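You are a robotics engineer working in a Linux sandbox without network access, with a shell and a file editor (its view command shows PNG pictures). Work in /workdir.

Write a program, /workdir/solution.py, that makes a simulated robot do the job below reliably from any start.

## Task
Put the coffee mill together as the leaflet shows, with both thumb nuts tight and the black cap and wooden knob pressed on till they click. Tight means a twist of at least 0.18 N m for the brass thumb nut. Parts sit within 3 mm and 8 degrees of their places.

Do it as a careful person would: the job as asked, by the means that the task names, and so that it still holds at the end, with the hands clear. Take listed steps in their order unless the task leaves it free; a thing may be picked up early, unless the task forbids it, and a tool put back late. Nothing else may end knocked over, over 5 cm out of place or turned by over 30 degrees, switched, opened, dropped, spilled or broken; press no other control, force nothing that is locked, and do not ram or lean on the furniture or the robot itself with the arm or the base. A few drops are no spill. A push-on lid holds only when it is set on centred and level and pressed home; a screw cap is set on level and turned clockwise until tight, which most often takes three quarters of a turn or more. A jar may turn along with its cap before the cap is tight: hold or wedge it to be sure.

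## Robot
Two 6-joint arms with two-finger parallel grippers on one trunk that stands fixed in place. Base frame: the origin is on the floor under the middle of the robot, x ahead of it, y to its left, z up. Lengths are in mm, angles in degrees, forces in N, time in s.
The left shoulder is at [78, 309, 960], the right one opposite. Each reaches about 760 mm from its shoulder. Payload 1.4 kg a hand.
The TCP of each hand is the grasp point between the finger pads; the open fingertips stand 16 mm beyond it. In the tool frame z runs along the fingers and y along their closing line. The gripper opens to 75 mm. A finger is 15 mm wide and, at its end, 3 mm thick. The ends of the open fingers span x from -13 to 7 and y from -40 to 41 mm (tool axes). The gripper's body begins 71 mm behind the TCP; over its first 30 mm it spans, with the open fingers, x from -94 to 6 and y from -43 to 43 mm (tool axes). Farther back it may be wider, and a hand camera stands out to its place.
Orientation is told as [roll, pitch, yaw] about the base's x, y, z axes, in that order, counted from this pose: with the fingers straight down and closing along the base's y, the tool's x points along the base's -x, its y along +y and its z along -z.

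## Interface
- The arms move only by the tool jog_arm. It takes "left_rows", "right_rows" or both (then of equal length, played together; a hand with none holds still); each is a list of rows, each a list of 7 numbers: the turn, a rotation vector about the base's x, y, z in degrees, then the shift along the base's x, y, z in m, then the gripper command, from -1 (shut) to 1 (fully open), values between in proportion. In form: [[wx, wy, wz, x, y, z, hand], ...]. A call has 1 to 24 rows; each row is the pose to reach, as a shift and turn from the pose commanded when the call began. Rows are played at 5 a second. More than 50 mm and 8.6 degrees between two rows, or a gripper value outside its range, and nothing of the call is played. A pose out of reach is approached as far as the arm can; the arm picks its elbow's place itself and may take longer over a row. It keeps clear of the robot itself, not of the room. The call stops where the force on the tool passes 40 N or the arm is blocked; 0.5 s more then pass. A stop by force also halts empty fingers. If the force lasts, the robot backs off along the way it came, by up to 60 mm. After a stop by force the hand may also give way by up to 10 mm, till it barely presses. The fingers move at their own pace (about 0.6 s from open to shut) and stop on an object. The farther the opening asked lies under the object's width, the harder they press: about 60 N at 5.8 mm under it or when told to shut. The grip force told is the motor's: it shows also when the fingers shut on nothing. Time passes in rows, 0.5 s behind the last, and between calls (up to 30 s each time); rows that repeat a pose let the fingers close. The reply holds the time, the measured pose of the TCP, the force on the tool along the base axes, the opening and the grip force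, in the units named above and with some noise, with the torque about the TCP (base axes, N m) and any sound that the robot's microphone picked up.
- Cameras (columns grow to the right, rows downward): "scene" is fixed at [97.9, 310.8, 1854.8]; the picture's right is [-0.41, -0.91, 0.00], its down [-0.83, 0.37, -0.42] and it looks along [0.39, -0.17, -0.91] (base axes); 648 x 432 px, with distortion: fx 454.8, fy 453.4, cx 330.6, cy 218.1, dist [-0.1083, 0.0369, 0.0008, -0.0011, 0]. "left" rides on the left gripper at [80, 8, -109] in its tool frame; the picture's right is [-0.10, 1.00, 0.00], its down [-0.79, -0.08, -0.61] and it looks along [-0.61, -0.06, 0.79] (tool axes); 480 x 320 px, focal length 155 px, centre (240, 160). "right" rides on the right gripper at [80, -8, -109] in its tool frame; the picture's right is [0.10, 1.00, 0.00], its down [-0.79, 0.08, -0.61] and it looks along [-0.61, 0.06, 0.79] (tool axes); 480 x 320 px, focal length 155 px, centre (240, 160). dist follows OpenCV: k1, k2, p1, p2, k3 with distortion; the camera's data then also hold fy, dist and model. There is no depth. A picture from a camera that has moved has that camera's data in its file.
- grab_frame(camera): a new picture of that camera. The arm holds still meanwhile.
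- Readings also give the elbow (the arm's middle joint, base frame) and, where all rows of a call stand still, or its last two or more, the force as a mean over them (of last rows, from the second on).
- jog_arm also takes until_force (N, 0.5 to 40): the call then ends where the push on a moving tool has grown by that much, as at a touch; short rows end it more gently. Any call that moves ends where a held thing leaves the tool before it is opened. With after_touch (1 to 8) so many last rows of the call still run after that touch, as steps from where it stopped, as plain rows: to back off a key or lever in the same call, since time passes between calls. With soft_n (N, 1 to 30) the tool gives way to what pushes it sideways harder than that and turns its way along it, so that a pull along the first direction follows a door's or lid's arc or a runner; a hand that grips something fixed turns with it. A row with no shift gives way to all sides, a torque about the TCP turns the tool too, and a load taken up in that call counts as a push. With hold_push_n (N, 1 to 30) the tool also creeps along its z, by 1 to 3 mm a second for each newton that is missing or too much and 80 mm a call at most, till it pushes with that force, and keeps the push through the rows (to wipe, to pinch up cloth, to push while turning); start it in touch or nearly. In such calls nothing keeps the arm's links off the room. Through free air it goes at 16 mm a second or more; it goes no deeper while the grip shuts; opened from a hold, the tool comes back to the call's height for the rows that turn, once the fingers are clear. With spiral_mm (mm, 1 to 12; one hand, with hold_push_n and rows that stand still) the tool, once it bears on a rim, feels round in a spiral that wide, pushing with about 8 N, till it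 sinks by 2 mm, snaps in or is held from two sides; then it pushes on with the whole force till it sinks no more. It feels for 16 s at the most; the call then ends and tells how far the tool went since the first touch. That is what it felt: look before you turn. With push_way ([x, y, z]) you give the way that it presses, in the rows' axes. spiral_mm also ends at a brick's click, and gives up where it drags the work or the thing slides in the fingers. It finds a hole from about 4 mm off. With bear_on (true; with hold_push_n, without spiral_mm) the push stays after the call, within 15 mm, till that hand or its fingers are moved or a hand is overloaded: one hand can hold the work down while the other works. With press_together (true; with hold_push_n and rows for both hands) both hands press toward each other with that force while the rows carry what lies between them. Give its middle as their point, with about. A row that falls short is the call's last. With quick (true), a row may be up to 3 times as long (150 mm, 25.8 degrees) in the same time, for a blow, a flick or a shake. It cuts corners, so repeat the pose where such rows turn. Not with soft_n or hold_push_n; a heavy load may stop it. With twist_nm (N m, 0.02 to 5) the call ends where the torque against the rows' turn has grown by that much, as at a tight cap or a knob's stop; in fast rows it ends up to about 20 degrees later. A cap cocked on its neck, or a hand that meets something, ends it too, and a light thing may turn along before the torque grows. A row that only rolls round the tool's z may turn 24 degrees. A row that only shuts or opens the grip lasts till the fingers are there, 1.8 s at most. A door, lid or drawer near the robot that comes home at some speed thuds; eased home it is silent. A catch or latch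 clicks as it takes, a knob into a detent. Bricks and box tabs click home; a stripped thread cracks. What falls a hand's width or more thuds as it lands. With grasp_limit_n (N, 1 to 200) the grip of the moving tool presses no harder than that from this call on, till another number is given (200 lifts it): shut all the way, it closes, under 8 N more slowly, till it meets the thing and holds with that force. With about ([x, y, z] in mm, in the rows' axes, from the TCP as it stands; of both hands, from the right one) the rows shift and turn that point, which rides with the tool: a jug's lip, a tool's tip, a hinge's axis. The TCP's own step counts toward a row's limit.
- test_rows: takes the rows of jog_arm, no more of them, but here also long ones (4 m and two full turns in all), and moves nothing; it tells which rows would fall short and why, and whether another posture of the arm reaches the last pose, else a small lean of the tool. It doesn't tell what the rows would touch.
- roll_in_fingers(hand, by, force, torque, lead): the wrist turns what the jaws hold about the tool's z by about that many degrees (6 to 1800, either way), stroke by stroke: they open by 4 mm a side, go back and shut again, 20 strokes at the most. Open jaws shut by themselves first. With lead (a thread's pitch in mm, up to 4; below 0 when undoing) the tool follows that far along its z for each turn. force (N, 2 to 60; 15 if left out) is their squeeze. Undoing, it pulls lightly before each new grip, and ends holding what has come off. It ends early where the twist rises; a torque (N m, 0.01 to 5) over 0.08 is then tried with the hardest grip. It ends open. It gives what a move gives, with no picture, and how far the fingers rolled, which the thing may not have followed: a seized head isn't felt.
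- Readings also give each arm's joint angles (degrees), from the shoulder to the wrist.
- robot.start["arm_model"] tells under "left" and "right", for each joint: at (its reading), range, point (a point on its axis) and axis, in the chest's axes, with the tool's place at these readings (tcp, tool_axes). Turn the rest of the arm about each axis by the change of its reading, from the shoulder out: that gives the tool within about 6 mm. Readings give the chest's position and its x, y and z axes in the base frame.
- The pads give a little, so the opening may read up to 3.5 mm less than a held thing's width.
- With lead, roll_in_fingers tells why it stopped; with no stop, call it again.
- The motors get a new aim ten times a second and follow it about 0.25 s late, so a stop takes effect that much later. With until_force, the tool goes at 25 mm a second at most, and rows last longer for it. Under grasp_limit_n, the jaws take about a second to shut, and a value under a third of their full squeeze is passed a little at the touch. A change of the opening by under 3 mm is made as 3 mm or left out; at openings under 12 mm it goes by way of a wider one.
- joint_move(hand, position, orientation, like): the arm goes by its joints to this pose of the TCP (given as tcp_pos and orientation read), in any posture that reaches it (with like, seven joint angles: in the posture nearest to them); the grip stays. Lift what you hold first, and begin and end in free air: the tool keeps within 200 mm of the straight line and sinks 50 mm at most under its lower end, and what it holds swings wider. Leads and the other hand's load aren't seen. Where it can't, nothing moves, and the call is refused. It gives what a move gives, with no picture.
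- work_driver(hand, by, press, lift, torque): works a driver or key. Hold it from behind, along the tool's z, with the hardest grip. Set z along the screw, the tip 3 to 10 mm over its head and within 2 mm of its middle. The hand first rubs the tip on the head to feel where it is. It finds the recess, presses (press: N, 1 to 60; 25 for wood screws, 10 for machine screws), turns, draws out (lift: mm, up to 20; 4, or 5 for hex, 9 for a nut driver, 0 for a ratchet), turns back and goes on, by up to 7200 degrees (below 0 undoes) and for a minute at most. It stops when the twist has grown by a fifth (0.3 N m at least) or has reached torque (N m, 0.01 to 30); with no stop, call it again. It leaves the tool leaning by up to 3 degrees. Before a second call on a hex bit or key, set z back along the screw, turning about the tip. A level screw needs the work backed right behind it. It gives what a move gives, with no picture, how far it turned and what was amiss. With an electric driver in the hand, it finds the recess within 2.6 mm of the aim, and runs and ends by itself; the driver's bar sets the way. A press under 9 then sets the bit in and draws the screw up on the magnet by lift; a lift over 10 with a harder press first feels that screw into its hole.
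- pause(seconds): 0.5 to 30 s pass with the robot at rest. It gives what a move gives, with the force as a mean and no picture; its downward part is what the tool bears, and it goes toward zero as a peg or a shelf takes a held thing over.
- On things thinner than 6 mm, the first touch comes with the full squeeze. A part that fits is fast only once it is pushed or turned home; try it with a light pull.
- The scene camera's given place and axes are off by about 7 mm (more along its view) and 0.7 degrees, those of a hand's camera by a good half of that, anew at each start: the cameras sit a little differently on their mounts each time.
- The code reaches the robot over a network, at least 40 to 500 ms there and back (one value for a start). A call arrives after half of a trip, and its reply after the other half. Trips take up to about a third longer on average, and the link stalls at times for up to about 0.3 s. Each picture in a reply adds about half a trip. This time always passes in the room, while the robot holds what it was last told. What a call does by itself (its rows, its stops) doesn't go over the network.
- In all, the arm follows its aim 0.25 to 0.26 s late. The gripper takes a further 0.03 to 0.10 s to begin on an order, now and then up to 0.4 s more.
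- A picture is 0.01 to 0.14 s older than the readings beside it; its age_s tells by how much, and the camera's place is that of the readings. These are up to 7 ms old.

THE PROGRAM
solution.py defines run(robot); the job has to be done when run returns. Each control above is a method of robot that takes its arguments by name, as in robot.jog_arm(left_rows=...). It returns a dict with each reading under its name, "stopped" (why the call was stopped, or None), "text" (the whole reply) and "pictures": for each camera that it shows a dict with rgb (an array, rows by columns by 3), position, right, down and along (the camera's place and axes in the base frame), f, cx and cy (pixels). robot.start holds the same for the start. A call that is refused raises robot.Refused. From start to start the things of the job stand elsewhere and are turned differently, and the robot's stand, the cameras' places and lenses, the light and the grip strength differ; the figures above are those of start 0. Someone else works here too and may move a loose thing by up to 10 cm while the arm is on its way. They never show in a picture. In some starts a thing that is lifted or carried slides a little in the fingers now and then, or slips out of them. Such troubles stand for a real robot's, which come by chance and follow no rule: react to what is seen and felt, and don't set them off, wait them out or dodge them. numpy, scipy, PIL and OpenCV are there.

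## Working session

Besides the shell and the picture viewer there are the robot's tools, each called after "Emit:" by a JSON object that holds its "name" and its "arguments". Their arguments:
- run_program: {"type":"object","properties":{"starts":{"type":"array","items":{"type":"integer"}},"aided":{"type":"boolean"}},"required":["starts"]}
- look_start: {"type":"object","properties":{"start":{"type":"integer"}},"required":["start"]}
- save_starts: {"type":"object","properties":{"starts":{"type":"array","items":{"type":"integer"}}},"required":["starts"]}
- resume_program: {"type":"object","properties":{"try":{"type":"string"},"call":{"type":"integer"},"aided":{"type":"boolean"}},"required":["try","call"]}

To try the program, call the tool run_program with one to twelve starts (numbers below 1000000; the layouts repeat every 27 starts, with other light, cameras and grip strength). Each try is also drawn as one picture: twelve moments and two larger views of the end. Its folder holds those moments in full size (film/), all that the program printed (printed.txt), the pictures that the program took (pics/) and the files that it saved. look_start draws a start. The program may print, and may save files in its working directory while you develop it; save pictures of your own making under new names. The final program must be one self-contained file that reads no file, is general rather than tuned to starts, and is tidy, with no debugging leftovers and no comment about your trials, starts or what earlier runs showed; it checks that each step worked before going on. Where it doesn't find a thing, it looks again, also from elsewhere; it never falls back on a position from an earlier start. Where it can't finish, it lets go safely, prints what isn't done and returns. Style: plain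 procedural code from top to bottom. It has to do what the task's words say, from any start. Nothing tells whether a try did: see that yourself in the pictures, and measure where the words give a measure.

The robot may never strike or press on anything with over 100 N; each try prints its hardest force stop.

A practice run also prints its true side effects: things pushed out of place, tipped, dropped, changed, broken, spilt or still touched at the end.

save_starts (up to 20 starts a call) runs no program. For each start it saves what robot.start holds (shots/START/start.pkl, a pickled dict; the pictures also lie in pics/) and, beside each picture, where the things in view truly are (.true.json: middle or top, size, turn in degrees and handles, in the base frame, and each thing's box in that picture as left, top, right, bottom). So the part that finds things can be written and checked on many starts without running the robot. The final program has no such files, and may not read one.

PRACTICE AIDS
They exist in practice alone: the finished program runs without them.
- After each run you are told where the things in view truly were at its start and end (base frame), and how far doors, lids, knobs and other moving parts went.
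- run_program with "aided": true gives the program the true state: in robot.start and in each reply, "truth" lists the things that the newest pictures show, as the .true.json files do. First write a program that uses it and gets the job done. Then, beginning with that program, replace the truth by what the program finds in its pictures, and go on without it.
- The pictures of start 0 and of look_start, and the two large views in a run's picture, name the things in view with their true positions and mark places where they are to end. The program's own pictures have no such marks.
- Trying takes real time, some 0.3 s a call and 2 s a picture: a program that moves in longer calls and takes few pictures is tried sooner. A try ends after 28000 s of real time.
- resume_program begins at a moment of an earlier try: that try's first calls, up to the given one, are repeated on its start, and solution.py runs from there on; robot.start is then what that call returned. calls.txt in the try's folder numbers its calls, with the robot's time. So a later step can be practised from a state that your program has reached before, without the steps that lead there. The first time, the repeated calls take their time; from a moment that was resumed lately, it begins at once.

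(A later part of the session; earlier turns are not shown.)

```bash
cd /workdir && cat src/h_handle.py
```

```text
# ---------------------------------------------------------------- taking and watching

def recheck(views, part, span):
    """Correct a part's place by pictures from close by, unless it is hidden in the last."""
    if visible_edges(views[-1], part).weights.sum() < 15:
        print("   recheck hidden")  #D
        return
    seen = Record(**vars(part))
    if part.state == "loose":
        seen.T = raised(part.T, TABLE - apply(part.T, part.shape.edges[:, :3])[:, 2].min())
    views = views[:-1] + [Record(**{**vars(views[-1]), "doubt": 0.1})]
    search(views[-1:], seen, on_table(5, span), (span, span, 0), 1.5)
    fit(views, seen, firmness(np.array([0.1, 0.1, 5]), np.array([2, 2, 1])))
    T, score = seen.T, fit(views[-1:], seen, firmness(0.1, 0.3))
    print("   recheck %.2f %d" % (seen.score, seen.seen), difference(T, part.T)[2:])  #D
    LOG[views[-1].i]["items"] = [copy.copy(seen)]  #D
    if score < 0.25:
        part.state = "lost"
        raise Trouble(f"the {part.name} is no longer where it was")
    part.T, part.score = T, score
    if part.state == "loose" and len(views) == 2 and choose_end(views, part, 0.12):
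        raise Trouble(f"the {part.name} lies the other way round")


def find_in_hand(views, hand):
    """Fit the held part, which may have slipped, to the views; the holder's comes first."""
    arm = world.arm[hand]
    part, T = arm.load[0], views[0].T @ inverse(camera_mount(hand, arm.cal))
    if arm.width < 1:
        raise Trouble(f"the {part.name} slipped out of the fingers")
    views[0].doubt = 0.1
    axes = np.kron(np.eye(2), T[:3, :3])
    prior = axes @ firmness(np.array([1, 3, 1]), np.array([1.5, 0.5, 1.5])) @ axes.T
    best = thing(part.name, part.kind, T @ arm.load[1])
    first = fit(views, best, prior)
    if first < max(0.35, part.score - 0.07):
        guesses = []
        for pitch, spin in product(range(-35, 36, 5), (-4, 0, 4) if part.kind in SYMMETRY else [0]):
            held = pose(about(1, pitch), PAD) @ shift(-PAD) @ arm.load[1] @ pose(about(2, spin))
            guess = thing(part.name, part.kind, T @ held)
            shifts = grid(np.arange(-9, 10, 1.5), [0], np.arange(-9, 10, 1.5)) @ T[:3, :3].T
            scores = sweep(views, guess, shift(shifts))
            guess.T, guess.score = shift(shifts[scores.argmax()]) @ guess.T, scores.max()
            guesses.append(guess)
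        for guess in sorted(guesses, key=lambda g: -g.score)[:3]:
            if fit(views, guess, prior) > best.score + 0.02:
                best = guess
    print("   in hand %.2f %.2f %d" % (first, best.score, best.seen), difference(inverse(T) @ best.T, arm.load[1]), "arm", difference(T, tool(hand))[3:], np.array([getattr(v,"score",0) for v in views]))  #D
    for v in views: LOG[v.i]["items"], LOG[v.i]["T"] = [copy.copy(best)], v.T  #D
    if best.score < 0.22:
        raise Trouble(f"the {part.name} is not seen in the fingers")
    part.T, part.score, arm.load = best.T, best.score, (part, inverse(T) @ best.T)
    return part.T


def pick(part, move):
    """Grip a part and, if it lies on the table, lift it."""
    hand, arm, views, loose = move.hand, world.arm[move.hand], [], part.state == "loose"
    park(OTHER[hand])
    arm.opening, goal = opening_for(move.width), part.T @ move.grasp
    way = unit(UP - goal[2, 1] * goal[:3, 1])
    cramped = clearance(hand, goal, arm.opening, ignore=[part.name]) < 9
    above = raised(shift(20 * way) @ goal, np.array([70, 50, 35, 15]))
    travel(hand, *above[np.argsort(-np.minimum(clearance(hand, above, arm.opening), 12), kind="stable")])
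    for span, stop in ((12, 20 * way + 15 * UP), (9, 3 * way), (5, 0 * way)):
        view = anchor(look(hand)) if move.goal is None else look(hand)
        views.append(view)
        recheck(views, part, span)
        place = view.expected @ inverse(view.T) @ part.T
        if stop.any():
            glide(hand, shift(stop) @ place @ move.grasp, 4 if cramped else 8)
        if cramped or not stop.any():
            settle(hand, shift(stop) @ place @ move.grasp)
    print("   settled", difference(tool(hand), place @ move.grasp))  #D
    held, planned = pose(about(0, move.slant), PAD) @ shift(-PAD) @ [inverse(tool(hand)) @ place, inverse(move.grasp)]
    set_fingers(hand, 0)
    print("   width", arm.width, world.reply[hand + "_gripper_force"])  #D
    if abs(arm.width - move.width) > 4.5 + abs(move.slant) / 6 or arm.width < 1:
        part.state = "lost" if move.goal is None else part.state
        raise Trouble(f"the fingers missed the {part.name}")
    held[1, 3] = planned[1, 3]
    part.state, part.entered, arm.load = "held", not loose, (part, held)
    arm.drag, arm.drag_doubt[-1, -1] = np.r_[arm.drag[:-1], WEIGHTS[part.kind]], DRAG_SPREAD[-1] ** 2
    if loose:
        world.heard = ""
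        glide(hand, raised(tool(hand), 40), 5 if cramped else 10)
        if move.goal is not None:
            find_in_hand([look(hand)], hand)


def let_go(hand):
    """Open the fingers and draw back the clearest way."""
    arm = world.arm[hand]
    if arm.load:
        arm.load[0].state, arm.load = "placed" if arm.load[0].entered else "loose", None
    set_fingers(hand, opening_for(arm.width))
    draw_back(hand)


def draw_back(hand):
    T, arm = tool(hand), world.arm[hand]
    ways = about(1, np.arange(90, 271, 15))[:, :, 2] @ T[:3, :3].T
    paths = shift(ways[:, None] * np.array([12, 25, 40])[:, None]) @ T
    merit = np.minimum(clearance(hand, paths, arm.width), 25).sum(1) + 5 * np.minimum(joint_room(hand, paths).min(1), 0)
    glide(hand, paths[merit.argmax(), -1], 8)


def put_down(hand, spot=None):
    """Put the held part down at a spot, or at the free one that the arm reaches best."""
    arm = world.arm[hand]
    part = arm.load[0]
    if spot is None:
        spots = free_spots(part, 400)
        merit = ease(hand, lifting(spots[:, None]) @ inverse(arm.load[1]), opening_for(arm.width))
        merit -= np.linalg.norm(spots[:, :3, 3] - part.T[:3, 3], axis=1) / 3000
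        spot = spots[max(np.argsort(-merit)[:40], key=lambda k: min(
            merit[k], pick_ease(thing(part.name, part.kind, spots[k])) + 0.2))]
    travel(hand, *raised(spot, np.array([25, 50])) @ inverse(arm.load[1]))
    find_in_hand([look(hand)], hand)
    glide(hand, raised(spot, 12) @ inverse(arm.load[1]))
    glide(hand, raised(spot, -2) @ inverse(arm.load[1]), 3)
    sink(hand, raised(spot, 1) @ inverse(arm.load[1]), 2)
    print("   down", difference(part.T, spot))  #D
    if part.T[2, 3] > spot[2, 3] + 8:
        raise Trouble(f"the {part.name} does not get down to the table")
    part.T = pose(spot[:3, :3], [*part.T[:2, 3], spot[2, 3]])
    let_go(hand)


def move_away(part, waiting=()):
    """Put a part on a free spot of the table."""
    make_room(part, waiting)
    move = plan(part, aside=True)
    print(" away", part.name, move.hand, move.info)  #D
    pick(part, move)
    put_down(move.hand, move.goal)


def make_room(part, waiting=()):
    for other in in_the_way(part):
        if other.name not in waiting:
            move_away(other, (*waiting, part.name))


def fetch(part):
    """Get a part into a hand that can bring it to its seat."""
    for _ in range(5):
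        make_room(part)
        move = plan(part)
        print(" plan", part.name, move.hand, move.direct, move.info, joints(move.hand, part.T @ move.grasp).round())  #D
        pick(part, move)
        if move.direct:
            return move.hand, move.goal
        put_down(move.hand, move.goal)
    raise Trouble(f"the {part.name} cannot be gripped the right way round")


def watch(holder, point, move):
    """Bring the other camera, clear of the holder's move, to see the mill and the point across the holder's sight."""
    hand, n = OTHER[holder], 8000
    set_fingers(hand, 75)
    view, mount = look(hand), camera_mount(hand, world.arm[hand].cal)
    azimuth, elevation, distance, skew, tilt, roll = chance.uniform(
        (-180, 8, 120, -45, 0, -40), (180, 45, 360, 45, 75, 40), (n, 6)).T
    rays = (about(2, azimuth) @ about(1, elevation))[:, :, 0]
    T = pose(pointing(azimuth + skew, tilt) @ about(2, roll), point - distance[:, None] * rays) @ shift(-mount[:3, 3])
    corners = apply(world.things["body"].T, grid((-49, 49), (-94, 94), (8, BODY_TOP)))
    local = apply(inverse(T @ mount), np.vstack([point + grid(*[(-22, 22)] * 3), corners]))
    free = sample(view.mask, project(Record(**{**vars(view), "T": np.eye(4)}), local)) == 0
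    own_ray = unit(point - apply(tool(holder), world.arm[holder].mount[:3, 3]))
    across = np.abs(np.sin(np.radians(azimuth - heading(own_ray))))
    merit = (0.2 + across) * (0.3 + free[:, 8:].mean(1)) / np.sqrt(distance * np.abs(local[:, :8, 2].mean(1)))
    merit *= free[:, :8].all(1) & (joint_room(hand, T) > 5) & ~hidden_by(world.things["body"], point - 120 * rays, point)
    for k in np.argsort(-merit)[:np.count_nonzero(merit)]:
        if clearance(hand, shift(np.linspace(-30 * UP, -move, 5)) @ T[k], 75).min() > 15:
            path = route(hand, T[k])
            if path is not None:
                print("   watch", np.r_[azimuth[k], heading(own_ray), elevation[k], distance[k], skew[k], tilt[k]])  #D
                return follow(hand, path, rest=3)


def follow_stack(views):
    """Refit the spindle and what rides on it, which lean and swing in their seats."""
    stack = [item for item in map(world.things.get, ("spindle", "dial", "cap", "crank")) if item.state == "fitted"]
    spindle, leader, pivot = stack[0], stack[-1], apply(seat_of("spindle"), [0, 0, 35])

    def leaning(vector):
        return pose(turn(vector), pivot) @ shift(-pivot)

    yaws = heading(leader.T[:3, 0]) + (np.arange(-45, 46, 3) if leader.kind == "crank" else np.zeros(1))
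    options = grid(*[np.arange(-6, 6.1)] * 2, [0], yaws)
    upright = pose(about(2, options[:, 3]), seat_of(leader.name)[:3, 3])
    poses = leaning(options[:, :3]) @ upright
    scores = sweep(views, leader, poses @ inverse(leader.T), None) - 0.002 * lean(poses) ** 2
    guesses = {k: thing(leader.name, leader.kind, poses[k]) for k in np.argsort(-scores)[:3]}
    prior = firmness(np.array([0.9, 0.9, 3]), 0.6)
    best = guesses[max(guesses, key=lambda k: fit(views, guesses[k], prior, expected=upright[k]))]
    print("   in hand guide %.2f %d" % (best.score, best.seen), difference(best.T, seat_of(leader.name)))  #D
    if best.score > 0.25:
        leader.T, leader.score = best.T, best.score
    if leader is not spindle:
        leant = leaning(np.degrees(np.cross(UP, unit(apply(leader.T, [0, 0, 9]) - pivot))))
        for item in stack[:-1]:
            item.T = leant @ seat_of(item.name)
        fit(views, spindle, firmness(0.2, 0.1))


def measure(hand):
    """Find where the held part is; while it follows a loose pin, as if that pin were at home."""
    views, part = [anchor(look(h)) for h in (hand, OTHER[hand])], world.arm[hand].load[0]
    T, step = find_in_hand(views, hand), STEPS[part.name]
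    if part.kind == "knob" and not part.entered and choose_end(views, part, 0.2):
        world.arm[hand].load = part, inverse(tool(hand)) @ part.T
        raise Trouble("the knob is upside down")
    if step.guide:
        follow_stack(views)
    if not step.guide or T[2, 3] < seat_of(part.name)[2, 3] + step.guided:
        return T
    offset = apply(seat_of(step.guide) @ inverse(world.things[step.guide].T), T[:3, 3]) - T[:3, 3]
    return shift(np.clip(offset, -4, 4) if part.entered and step.guide == "spindle" else offset) @ T


def carry_to(hand, T, goal, step=6.0):
    """Move the held part, which was just seen at T, to goal."""
    arm = world.arm[hand]
    if clearance(hand, goal @ inverse(arm.load[1]), arm.width, other_arm=False) < -3:
        raise Trouble(f"the {arm.load[0].name} has slid too far in the fingers")
    glide(hand, goal @ inverse(T) @ tool(hand), step)
    learn_drag(hand)


def nearest(hand, goal, T):
    """The goal; for a round part, turned about its upright axis to be nearest to T."""
    return nudged(goal, difference(T, goal) * [0, 0, world.arm[hand].load[0].kind not in SYMMETRY, 0, 0, 0])


def lower(hand, T, goal):
    """Bring the held part, which was just seen at T, over goal and then down to it, by stages and by sight."""
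    heights = []
    while len(heights) < 5 or heights[-1] < heights[-5] - 3:
        goal = nearest(hand, goal, T)
        miss = difference(T, goal)
        print("   lower", world.robot.n, miss, "%.2f" % world.arm[hand].drag[-1])  #D
        if miss[5] < 5:
            return T
        carry_to(hand, T, raised(goal, max(miss[5] - (25 if np.abs(miss[:5]).max() < 2.5 else 5), 0)), 3)
        T = measure(hand)
        heights.append(T[2, 3])
    raise Trouble(f"the {world.arm[hand].load[0].name} sticks")


def line_up(hand, T, goal, point, allowed):
    """Bring a point of the held part, just seen at T, to where it is at goal, to within what is allowed."""
    for _ in range(4):
        miss = difference(goal @ shift(point), T @ shift(point))
        print("   line", world.robot.n, miss)  #D
        if np.all(np.abs(miss) < allowed):
            break
        wanted = goal @ inverse(T) @ tool(hand)
        if np.any(np.abs(miss) > [3.5, 3.5, 7, 9, 5, 6]):
            carry_to(hand, T, goal, 4)
        settle(hand, wanted, apply(world.arm[hand].load[1], point), np.diag(1.4 / allowed))
        T = measure(hand)
    return T


def aim(hand, T, mouth, tolerance):
    """Hover where a dip of the shoulder alone, which strays least, takes the held part to the mouth of its place."""
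    arm = world.arm[hand]
    allowed = np.array([3, 3, 0.3 if arm.load[0].kind == "hopper" else 6, tolerance, tolerance, 4.5])
    for _ in range(7):
        point = arm.load[1][:3, 3]
        rise = jacobian(hand, arm.q, point)[:, 1]
        rise = rise / rise[5]
        gauge = np.eye(6)
        gauge[:5, 5] = -rise[:5]
        gauge /= allowed[:, None]
        goal = nudged(nearest(hand, mouth, T), 6.5 * rise)
        miss = difference(goal, T)
        print("   aim", world.robot.n, miss, "%.1f" % np.abs(gauge @ miss).max())  #D
        if np.abs(gauge @ miss).max() < 1:
            break
        if np.any(np.abs(miss) > [3.5, 3.5, 7, 4, 4, 6]) or miss[5] > 4.5:
            carry_to(hand, T, raised(goal, 1.5), 4)
        else:
            settle(hand, goal @ inverse(T) @ tool(hand), point, 1.4 * gauge)
        T = measure(hand)
    return T


def dip(hand, depth):
    """Let the tool down, or up, by the shoulder alone."""
    q = world.arm[hand].q
    step = np.eye(6)[1] * -depth / jacobian(hand, q, PAD)[5, 1]
    play(hand, command_for(hand, q, np.sign(step)) + np.outer(np.minimum(np.arange(10) / 7, 1), step))


def sink(hand, goal, most=5.0, axes=FINGERS_DOWN, point=(0, 0, 0)):
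    """Lead the tool to goal along the last of the axes.

    While the point of its load is held up, it presses harder and harder, up to most (N), and feels round.
    """
    arm, force = world.arm[hand], 0
    point = apply(arm.load[1], point)
    miss = (apply(goal, point) - apply(tool(hand), point)) @ axes
    while force <= most and miss[2] > 1:
        q = motor_angles(hand, shift(-max(miss[2] - 4, 0) * axes[:, 2]) @ goal)
        command = command_for(hand, q, np.clip((q - arm.q) / 0.25, -1, 1))
        pushes = np.vstack([about(2, np.arange(8) * 90.0) @ [0.7, 0, 1], UP]) + np.clip(miss / 5, -0.5, 0.5) * [1, 1, 0]
        play(hand, command + strain(hand, q, force * pushes @ axes.T, point))
        before, miss = miss, (apply(goal, point) - apply(tool(hand), point)) @ axes
        print("   sink", world.robot.n, force, miss, difference(tool(hand), goal)[:3])  #D
        force = force + 1 if miss[2] > before[2] - 1.5 else 0
        if np.hypot(*miss[:2]) > 7:
            break


def clicked():
    """Whether a catch was heard since the last part left the table."""
    return "snap" in world.heard or "click" in world.heard


def bear_down(hand, point):
    """Press a point of the tool down harder and harder, partly going along as things give, till there is a sound."""
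    arm, start, heard = world.arm[hand], tool(hand), world.heard
    for force in range(5, 33, 3):
        plumb = motor_angles(hand, raised(start, tool(hand)[2, 3] - start[2, 3]))
        try:
            play(hand, [command_for(hand, (arm.q + plumb) / 2) + strain(hand, arm.q, -force * UP, point)] * 5)
        except Trouble:
            break
        print("   bear", force, difference(tool(hand) @ shift(point), start @ shift(point)), world.reply[hand + "_wrist_force"])  #D
        if world.heard != heard or np.linalg.norm(difference(tool(hand), start)[3:]) > 45:
            break
    for share in (0.6, 0.4, 0):
        play(hand, np.linspace(arm.command, share * arm.command + (1 - share) * at_rest(hand), 4))
    print("  borne", force, world.heard)  #D


def easiest_path(paths, opening, ignore=()):
    """The hand, and the one of the paths along which it passes most easily."""
    merit = np.array([ease(hand, paths, opening, ignore) for hand in HANDS])
    k, best = np.unravel_index(merit.argmax(), merit.shape)
    print("   path", HANDS[k], merit.max(), joints(HANDS[k], paths[best, 0]))  #D
    if merit.max() <= 0:
        raise Trouble("the fingers cannot get there")
    return HANDS[k], paths[best]


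def directions(tilts, rolls):
    azimuth, tilt, roll = grid(range(-90, 91, 10), tilts, rolls).T
    return (pointing(azimuth, tilt) @ about(2, roll))[:, None]
```

```bash
cd /workdir && cat src/i_steps.py src/j_main.py src/dev.py src/ex3.py src/ex4.py
```

```text
# ---------------------------------------------------------------- the steps

NUT_PITCH, NUT_TWIST = 1.0, 0.27


def clear_the_way():
    """While the mill is bare, move the parts that lie in the drawer's way or would be hard to get at later."""
    for part in [world.things[name] for name in STEPS if name != "drawer"]:
        if distance_to(world.drawer_lane, apply(part.T, part.shape.edges[:, :3])).min() < 8 or shut_in_later(part):
            move_away(part)


def start_drawer(drawer):
    """Line the drawer's nose up over the ledge, feel it into the slot and slide it half way in."""
    hand, _ = fetch(drawer)
    inside, *_, above = stations("drawer")
    travel(hand, above @ inverse(world.arm[hand].load[1]))
    watch(hand, on_body(-65, 0, 35)[:3, 3], difference(inside, above)[3:])
    T, nose = measure(hand), [39.5, 0, 12]
    for _ in range(6):
        carry_to(hand, T, on_body(-101, 0, 15), 4)
        T = line_up(hand, measure(hand), on_body(-92, 0, 14.5), nose, np.array([1.5, 2, 1.8, 2, 0.9, 1.6]))
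        entered = on_body(-75, 0, 10.5) @ inverse(T) @ tool(hand)
        dip(hand, apply(T, nose)[2] - apply(inside, nose)[2])
        sink(hand, entered, 4, inside[:3, :3] @ about(1, 90), nose)
        T = measure(hand)
        print("  drawer", world.robot.n, difference(T, on_body(0, 0, 0)))  #D
        if apply(inverse(inside), T[:3, 3])[0] > -32:
            for goal in (on_body(-62, 0, 11), raised(inside, -1)):
                carry_to(hand, T, goal, 4)
                T = measure(hand)
            print("  drawer", world.robot.n, difference(T, on_body(0, 0, 0)))  #D
            drawer.entered = True
            return let_go(hand)
    carry_to(hand, T, on_body(-104, 0, 12), 4)
    raise Trouble("the drawer does not go in")


def push_drawer(drawer, seat):
    """Push the drawer home by its knob."""
    points = apply(on_body(-65, 0, 31), [(0, 0, 0), (-64, 0, 0), (-68, 0, 40), (-20, 0, 0), (-42, 0, 0)])
    hand, path = easiest_path(pose(directions(range(0, 66, 8), range(-90, 91, 30)), points) @ shift(-TIP), 0, ["drawer"])
    park(OTHER[hand])
    world.arm[hand].opening = 0
    travel(hand, path[2])
    for beyond in (0, 6, 14, 22, None):
        view = anchor(look(hand))
        drawer.T = seat @ shift([-25, 0, 0])
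        search([view], drawer, firmness(3, np.array([30, 2, 2])), (30, 3, 0), 1)
        LOG[view.i]["items"], LOG[view.i]["T"] = [copy.copy(drawer)], view.T  #D
        print(" push %.2f" % drawer.score, difference(drawer.T, seat), true("drawer"))  #D
        if drawer.score > 0.3 and np.abs(difference(drawer.T, seat)[3:]).max() < 2:
            return
        if beyond is None:
            raise Trouble("the drawer is not home")
        for goal in (path[1], shift(beyond * seat[:3, 0]) @ path[0], path[1], path[2]):
            glide(hand, view.expected @ inverse(view.T) @ goal, 4)


def enter(hand, T, mouth, tolerance):
    """Get the held part into, or onto, what it meets at the mouth."""
    for _ in range(5):
        T = aim(hand, T, mouth, tolerance)
        inside = raised(nearest(hand, mouth, T), -5) @ inverse(T) @ tool(hand)
        dip(hand, T[2, 3] - mouth[2, 3] + 3)
        sink(hand, inside)
        T = measure(hand)
        print("  enter", world.robot.n, difference(T, nearest(hand, mouth, T)), true(world.arm[hand].load[0].name))  #D
        *aside, depth = mouth[:3, 3] - T[:3, 3]
        if depth > 2 and np.hypot(*aside) < tolerance + 4:
            return T
        dip(hand, -max(depth + 3, 2))
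        T = measure(hand)
    raise Trouble(f"the {world.arm[hand].load[0].name} does not go on")


def find_flats(hand, T, mouth, tolerance):
    """Turn the held part to and fro on top of the spindle's hexagon till it drops on."""
    arm = world.arm[hand]
    for push in (3, 3, 4, 5):
        T = aim(hand, T, mouth, tolerance)
        resting = nearest(hand, raised(mouth, -1), T)
        poses = resting @ pose(about(2, np.arange(-60, 61, 1.5))) @ inverse(T) @ tool(hand)
        room = np.minimum(joint_room(hand, poses), clearance(hand, poses, arm.width, ignore=["spindle"]))
        first = max(range(41), key=lambda k: min(room[k:k + 41].min(), 12) + room[k:k + 41].mean() / 100)
        order = np.r_[40:first:-1, first:first + 41]
        dip(hand, T[2, 3] - resting[2, 3])
        for piece in np.array_split(order, len(order) // 5):
            follow(hand, poses[piece], rest=0, push=push)
            if (drop := poses[0, 2, 3] - tool(hand)[2, 3]) > 3:
                break
        back = np.linspace(piece[-1], 40, abs(piece[-1] - 40) // 2 + 2).round().astype(int)
        follow(hand, raised(poses[back], -drop), push=1.5)
        T = measure(hand)
        print("  flats", world.robot.n, first, "%.0f" % room[first:first + 41].min(), piece[-1], difference(T, resting))  #D
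        if T[2, 3] < mouth[2, 3] - 2:
            return T
    raise Trouble(f"the {arm.load[0].name} does not go onto the hexagon")


def set_on(part):
    """Fetch a part, or take it where it hangs, and bring it down to its seat with the other hand looking on."""
    mouths, release = STEPS[part.name].mouths, STEPS[part.name].release
    top = mouths[0][0] + 22
    hand, goal = fetch(part)
    arm, seat = world.arm[hand], raised(goal, -release)
    if not part.entered:
        travel(hand, raised(seat, top) @ inverse(arm.load[1]))
    watch(hand, raised(seat, (release + top) / 2)[:3, 3], (release - top) * UP)
    T = measure(hand)
    for k, (height, tolerance) in enumerate(mouths):
        if T[2, 3] > seat[2, 3] + height - 2:
            T = lower(hand, T, raised(seat, height + 8))
            T = (find_flats if k and part.kind in ("dial", "crank") else enter)(hand, T, raised(seat, height), tolerance)
        part.entered = True
    T = lower(hand, T, raised(seat, release + 1))
    sink(hand, raised(nearest(hand, seat, T), release - 0.5) @ inverse(T) @ tool(hand), 4)
    T = measure(hand)
    print("  seated", world.robot.n, difference(T, nearest(hand, seat, T)), true(part.name))  #D
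    if T[2, 3] > seat[2, 3] + release + 5:
        raise Trouble(f"the {part.name} does not go down")
    if part.kind == "cap":
        bear_down(hand, arm.load[1][:3, 3])
    let_go(hand)


def inspect(part, seat):
    """Find how a part that was set on the mill sits, and tell whether it is home."""
    views = [view for view in (anchor(look(hand)) for hand in HANDS) if view.score > 0.3]
    if not views:
        raise Trouble("the mill is not seen")
    reach = max(part.T[2, 3] - seat[2, 3], 0) / 2
    sway = max(seat[2, 3] - TABLE - 110, 0) / 25
    if STEPS[part.name].guide:
        follow_stack(views)
    if part.kind == "knob":
        seat = world.things["crank"].T @ shift([CRANK_ARM, 0, 5])
    part.T = pose((part.T if part.kind == "crank" else seat)[:3, :3], raised(seat, reach)[:3, 3])
    if search(views, part, firmness(3, np.array([2, 2, 20])), (1 + sway, 1 + sway, reach + 3), 1) < 0.3:
        part.state = "lost"
        raise Trouble(f"the {part.name} is not seen at its place")
    for v in views: LOG[v.i]["items"], LOG[v.i]["T"] = [copy.copy(part)], v.T  #D
    print(" INSPECT", part.name, "%.2f %d %.1f" % (part.score, part.seen, lean(part.T)), difference(part.T, seat)[3:], true(part.name))  #D
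    *aside, height = difference(part.T, seat)[3:]
    return height < 2.2 and np.hypot(*aside) < 2.2 + sway and lean(inverse(seat) @ part.T) < 6


def press(part, seat, opening):
    """Press a part toward its seat with the fingertips, so far apart."""
    top = part.shape.edges[:, 2].max() + part.T[2, 3] - seat[2, 3]
    standing = [name for name in STEPS if world.things[name].state in ("fitted", "placed")]
    paths = pose(directions(range(5, 46, 5), [0]), apply(seat, np.outer([top + 6, top + 35], UP))) @ shift(-TOE)
    hand, (low, high) = easiest_path(paths, 0, standing)
    park(OTHER[hand])
    world.arm[hand].opening = 60
    travel(hand, high)
    view = anchor(look(hand))
    low, high = view.expected @ inverse(view.T) @ [low, high]
    glide(hand, raised(low, 2), 5)
    settle(hand, low, TOE)
    set_fingers(hand, opening)
    dip(hand, 7)
    bear_down(hand, TOE)
    glide(hand, low, 3)
    set_fingers(hand, 60)
    glide(hand, high)


def pinch_knob(knob):
    """Press the knob home between the fingers, one of them under the crank; then set the crank straight."""
    crank = world.things["crank"]
    middle = [CRANK_ARM, 0, apply(inverse(crank.T) @ knob.T, [0, 0, 39])[2] / 2]
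    paths = pose(directions([90], (-90, 90)), apply(crank.T, middle)) @ shift(-PAD - np.outer([0, 20, 45], UP))
    hand, path = easiest_path(paths, 75, ["knob"])
    park(OTHER[hand])
    world.arm[hand].opening = 75
    travel(hand, path[2])
    for back in (25, 0, 0):
        view = anchor(look(hand))
        follow_stack([view])
        place = view.expected @ inverse(view.T) @ crank.T
        R = turn(np.degrees(np.cross(UP, place[:3, 2]))) @ path[0, :3, :3]
        goal = pose(R, apply(place, middle)) @ shift(-PAD - back * UP)
        if np.abs(difference(goal, tool(hand))).max() > 6:
            glide(hand, goal, 4)
        settle(hand, goal)
    set_fingers(hand, 0, 50)
    print("  pinched", world.arm[hand].width, world.reply[hand + "_gripper_force"], world.heard, difference(tool(hand), goal), difference(crank.T, seat_of("crank")))  #D
    amiss = difference(seat_of("crank"), crank.T)
    arc = nudged(place, np.outer(np.linspace(0, 1, 16), amiss)) @ inverse(place) @ tool(hand)
    if abs(amiss[2]) > 4:
        follow(hand, arc)
    settle(hand, arc[-1])
    crank.T, knob.T = seat_of("crank"), seat_of("crank") @ inverse(crank.T) @ knob.T
    set_fingers(hand, 75)
    glide(hand, arc[-1] @ shift(-50 * UP), 4)


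def best_stroke(nut):
    """The hand and its poses, in the nut's frame, for the longest easy turn of the nut clockwise."""
    azimuths, best = np.arange(130, -131, -5), (0,)
    for hand, tilt in product(HANDS, TILTS[1:-1]):
        poses = pose(pointing(azimuths, tilt), [0, 0, 16]) @ shift(-PAD)
        merit = ease(hand, raised(shift(nut.T[:3, 3]), np.array([-4, 30])) @ poses[:, None], 45, [nut.name])
        for first, count in product(range(len(poses) - 19), range(5, 20)):
            worth = count * min(merit[first:first + count].min(), 0.7) + merit[first:first + count].mean()
            best = max(best, (worth, hand, poses[first:first + count]), key=lambda option: option[0])
    return best[1:]


def tighten(nut, seat):
    """Run the nut down by strokes, in short steps near its seat, till the twist has grown enough."""
    hand, stroke = best_stroke(nut)
    park(OTHER[hand])
    world.arm[hand].opening, twists = 45, [0.1]
    travel(hand, shift(nut.T[:3, 3] + 30 * UP) @ stroke[0])
    glide(hand, shift(nut.T[:3, 3]) @ stroke[0])
    for count in range(700 // len(stroke)):
        if count % 3 == 0:
            view = anchor(look(hand))
            if search([view], nut, firmness(0.1, np.array([0.2, 0.2, 5])), (0, 0, 3), 0.5) < 0.3:
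                raise Trouble("the nut is not on its stud")
            height = nut.T[2, 3] - seat[2, 3]
            axis = shift(apply(view.expected @ inverse(view.T), seat[:3, 3] + height * UP))
            print("  stroke", count, len(stroke), world.robot.n, "%.2f %.2f" % (nut.score, height), np.array(twists[-3:]))  #D
        settle(hand, axis @ stroke[0], gauge=np.eye(6) / 2.5)
        set_fingers(hand, 0, 28)
        path = axis @ pose(about(2, -np.arange(4, 5 * len(stroke) - 4, 4))) @ inverse(axis) @ tool(hand)
        height -= NUT_PITCH * 4 * len(path) / 360
        for piece in np.array_split(path, 1 if height > 0.5 else len(path)):
            follow(hand, piece, rest=0, push=2)
            twists.append(world.reply[hand + "_wrist_torque"][2])
            if min(twists[-1], twists[-2] + 0.15) - np.median(twists) > NUT_TWIST:
                print("  tight", count, world.robot.n, height, np.array(twists[-6:]), np.median(twists))  #D
                return let_go(hand)
        set_fingers(hand, 45)
        follow(hand, axis @ stroke[::-1], rest=1)
    raise Trouble("the nut does not get tight")


# ---------------------------------------------------------------- the job

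TRIES = 7


def free_hands():
    """Put down whatever is still held, and open the fingers."""
    for hand, arm in world.arm.items():
        part = arm.load and arm.load[0]
        if part and arm.width > 1 and not part.entered:
            glide(hand, raised(tool(hand), 15))
            park(OTHER[hand])
            put_down(hand)
        elif part or arm.opening == 0:
            let_go(hand)
            if part and not part.entered:
                part.state = "lost"


def find_lost():
    for lost in [item for item in world.things.values() if item.state == "lost"]:
        try:
            look_for_parts([], world.things.pop(lost.name))
            print(" FOUND", lost.name, world.things[lost.name].T[:3, 3], lost.T[:3, 3])  #D
        finally:
            lost.state = "placed" if lost.entered else "lost"
            world.things.setdefault(lost.name, lost)
            world.room.pop("unknown", None)


def install(name):
    """Take a part from wherever it is to its seat and make sure that it is home."""
    part, seat = world.things[name], seat_of(name)
    if part.state == "loose":
        (start_drawer if name == "drawer" else set_on)(part)
    if name == "drawer":
        push_drawer(part, seat)
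    elif part.kind == "nut":
        inspect(part, seat)
        if TIGHTEN: tighten(part, seat)
    elif not is_home(part, seat):
        if name in ("ring", "bush"):
            press(part, seat, 44 if name == "ring" else 17)
        else:
            (pinch_knob if name == "knob" else set_on)(part)
        if not is_home(part, seat):
            raise Trouble(f"the {name} is not home yet")
    part.state = "fitted"
    mark(name[:6].strip().replace(" ", ""))  #D


def is_home(part, seat):
    return inspect(part, seat) and (clicked() or part.kind not in ("cap", "knob"))


def persist(action, *arguments):
    """Try an action again and again, each time from free hands and with all parts found."""
    for tries_left in range(TRIES, -1, -1):
        try:
            free_hands()
            find_lost()
            return action(*arguments)
        except (Trouble, world.robot.Refused) as trouble:
            print(f"Trouble: {trouble}")
            print(" TROUBLE at", world.robot.n, [f.name for f in traceback.extract_tb(trouble.__traceback__)[1:]], [true(a) for a in arguments])  #D
            if not tries_left:
                raise


def assemble():
    persist(clear_the_way)
    mark("clear")  #D
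    for name in STEPS:
        if world.things[name].state == "fitted": continue  #D
        persist(install, name)


import pickle, time, traceback, copy
np.set_printoptions(precision=2,suppress=True,linewidth=200)
LOG=[];PULSES=[]
class Spy:
    def __init__(s,r): s.r=r;s.start=r.start;s.Refused=r.Refused;s.n=0;s.truth=r.start.get('truth');s.pic=None;s.keys={'t','text','stopped','pictures','truth','taken','stops so far'}
    def __getattr__(s,k):
        def f(**kw):
            s.n+=1;o=getattr(s.r,k)(**kw)
            if k=='grab_frame': s.truth=o.get('truth');s.pic=o['pictures'][kw['camera']]
            for key in o:
                if key not in s.keys and 'joints allow' not in key and not key.startswith(('left_','right_','chest')): print('   KEY',s.n,key,o[key])
            return o
        return f
def snapshot():
    w={k:v for k,v in vars(world).items() if k not in('robot','reply','views')}
    memo={id(s):n for n,s in SHAPES.items()}
    for b in w['room'].values(): memo[id(b)]=b
    return copy.deepcopy(w,memo)
def restore(w):
    vars(world).update(copy.deepcopy(w))
    for a in world.arm.values():
        if not hasattr(a,'drag'): a.drag,a.drag_doubt,a.pulse=DRAG_MEAN,np.diag(DRAG_SPREAD**2),np.zeros((2,6))
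    if 'body' in world.things: world.things['body'].state='fitted'
    if isinstance(world.room,list): world.room=dict(zip(('chest','wall'),world.room))
    for t in list(world.things.values())+([world.table] if hasattr(world,'table') else []): t.shape=SHAPES[t.kind];vars(t).setdefault('entered',False);vars(t).setdefault('score',0.)
    world.room['chest']=block(np.eye(4),-100,160,-450,450,825,893);world.room.setdefault('shoulders',block(np.eye(4),-200,105,-360,360,900,1020))
_look=look
def look(hand):
    w=snapshot();v=_look(hand)
    LOG.append(dict(hand=hand,pic={k:v for k,v in world.robot.pic.items() if k!='rgb'},w=w,truth=world.robot.truth,n=world.robot.n,by=[f.name for f in traceback.extract_stack()[-4:-1]]));v.i=len(LOG)-1
    return v
def savelog(): pickle.dump(FORCES,open('forces.pkl','wb'));pickle.dump(PULSES,open('pulses.pkl','wb'));pickle.dump(LOG,open('log.pkl','wb'))
def resume(robot,w):
    restore(w);world.robot=Spy(robot);world.heard=''
    world.drawer_lane=block(world.things['body'].T,-165,-50,-42,42,0,60)
    take_readings(robot.start if 'left_tcp_pos' in robot.start else world.robot.pause(seconds=0.5))
def mark(tag):
    w=snapshot();w['call']=world.robot.n+getattr(world,'call',0);pickle.dump(w,open(f'w_{tag}.pkl','wb'));print('MARK',tag,w['call'])
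def begin(robot,f):
    w=pickle.load(open('/workdir/'+f,'rb'));resume(robot,w);world.call=w.get('call',60)
    if 'call' not in w:
        for h in HANDS: hold_still(h)
def said(h): r=world.reply;print('  ',r[h+'_wrist_force'],r[h+'_wrist_torque'],r['stopped'],[l for l in r['text'].split('\n') if not l.startswith(('left_','right_','chest','t:'))])
FORCES=[]
_play=play
def play(hand,commands,**o):
    try: _play(hand,commands,**o)
    finally:
        r=world.reply;a=world.arm[hand]
        FORCES.append((hand,world.robot.n,a.command,a.q,r[hand+'_wrist_force'],r[hand+'_wrist_torque'],r.get(hand+'_mean force')))
def true(name):
    return [(t['centre'],t['yaw'],t['tilt'],t['foot_top_z'][0]-740) for t in world.robot.truth or [] if {'ring':'ring burr','spindle':'burr spindle','hopper':'bean hopper','crank':'mill crank'}.get(name,name.split()[-1]) in t['name']]

cv2.setNumThreads(1)
import builtins
_out=open('out.txt','w') if __name__!='off' and __name__!='__main__' else None
def print(*a):
    builtins.print(*a,file=_out,flush=True)
TIGHTEN=True
def run(robot):
    start_up(Spy(robot));t0=time.time()
    try:
        survey();mark('survey')
        print(' '.join('%s %.2f'%(n[:7],t.evidence) for n,t in world.things.items() if t.state=='loose'))
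        assemble()
        for h in HANDS: park(h)
    except Exception: print(traceback.format_exc()[-700:])
    finally:
        savelog();print('END',round(time.time()-t0),round(time.process_time()))
def probe(h,a,b,n):
    B=world.things['body'].T
    follow(h,straight(tool(h),B@a),3)
    for k in range(1,n+1):
        g=B@nudged(a,difference(b,a)*k/n);follow(h,[g],2)
        d=difference(tool(h),g);ce,r=balls(h,tool(h),world.arm[h].width);gb=distance_to(world.things['body'],ce)-r;gw=distance_to(world.room['wall'],ce)-r
        print(apply(inverse(B),tool(h)[:3,3]).round(1),d.round(1),'body %.1f %d wall %.1f %d'%(gb.min(),gb.argmin(),gw.min(),gw.argmin()),world.reply[h+'_wrist_force'])
        if np.linalg.norm(d[3:])>9 or np.linalg.norm(d[:3])>3: break
    look(OTHER[h])
    follow(h,straight(tool(h),B@a),3)
def run(robot):
    begin(robot,'runs/039_start15/w_survey.pkl');h='left'
    try:
        B=world.things['body'].T;world.arm[h].opening=10
        travel('right',pose(pointing(60,50),apply(B,[0,-190,170])))
        travel(h,B@pose(pointing(0,60),[100,0,160]))
        probe(h,pose(pointing(0,60),[120,0,160]),pose(pointing(0,60),[220,0,160]),25)
        for t in (30,40): print(t);probe(h,pose(pointing(0,t),[85,0,65]),pose(pointing(0,t),[85,0,17]),16)
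        probe(h,pose(pointing(0,15),[72,0,50]),pose(pointing(0,15),[140,0,50]),20)
    except Exception: print(traceback.format_exc()[-700:])
    finally:
        savelog()
```

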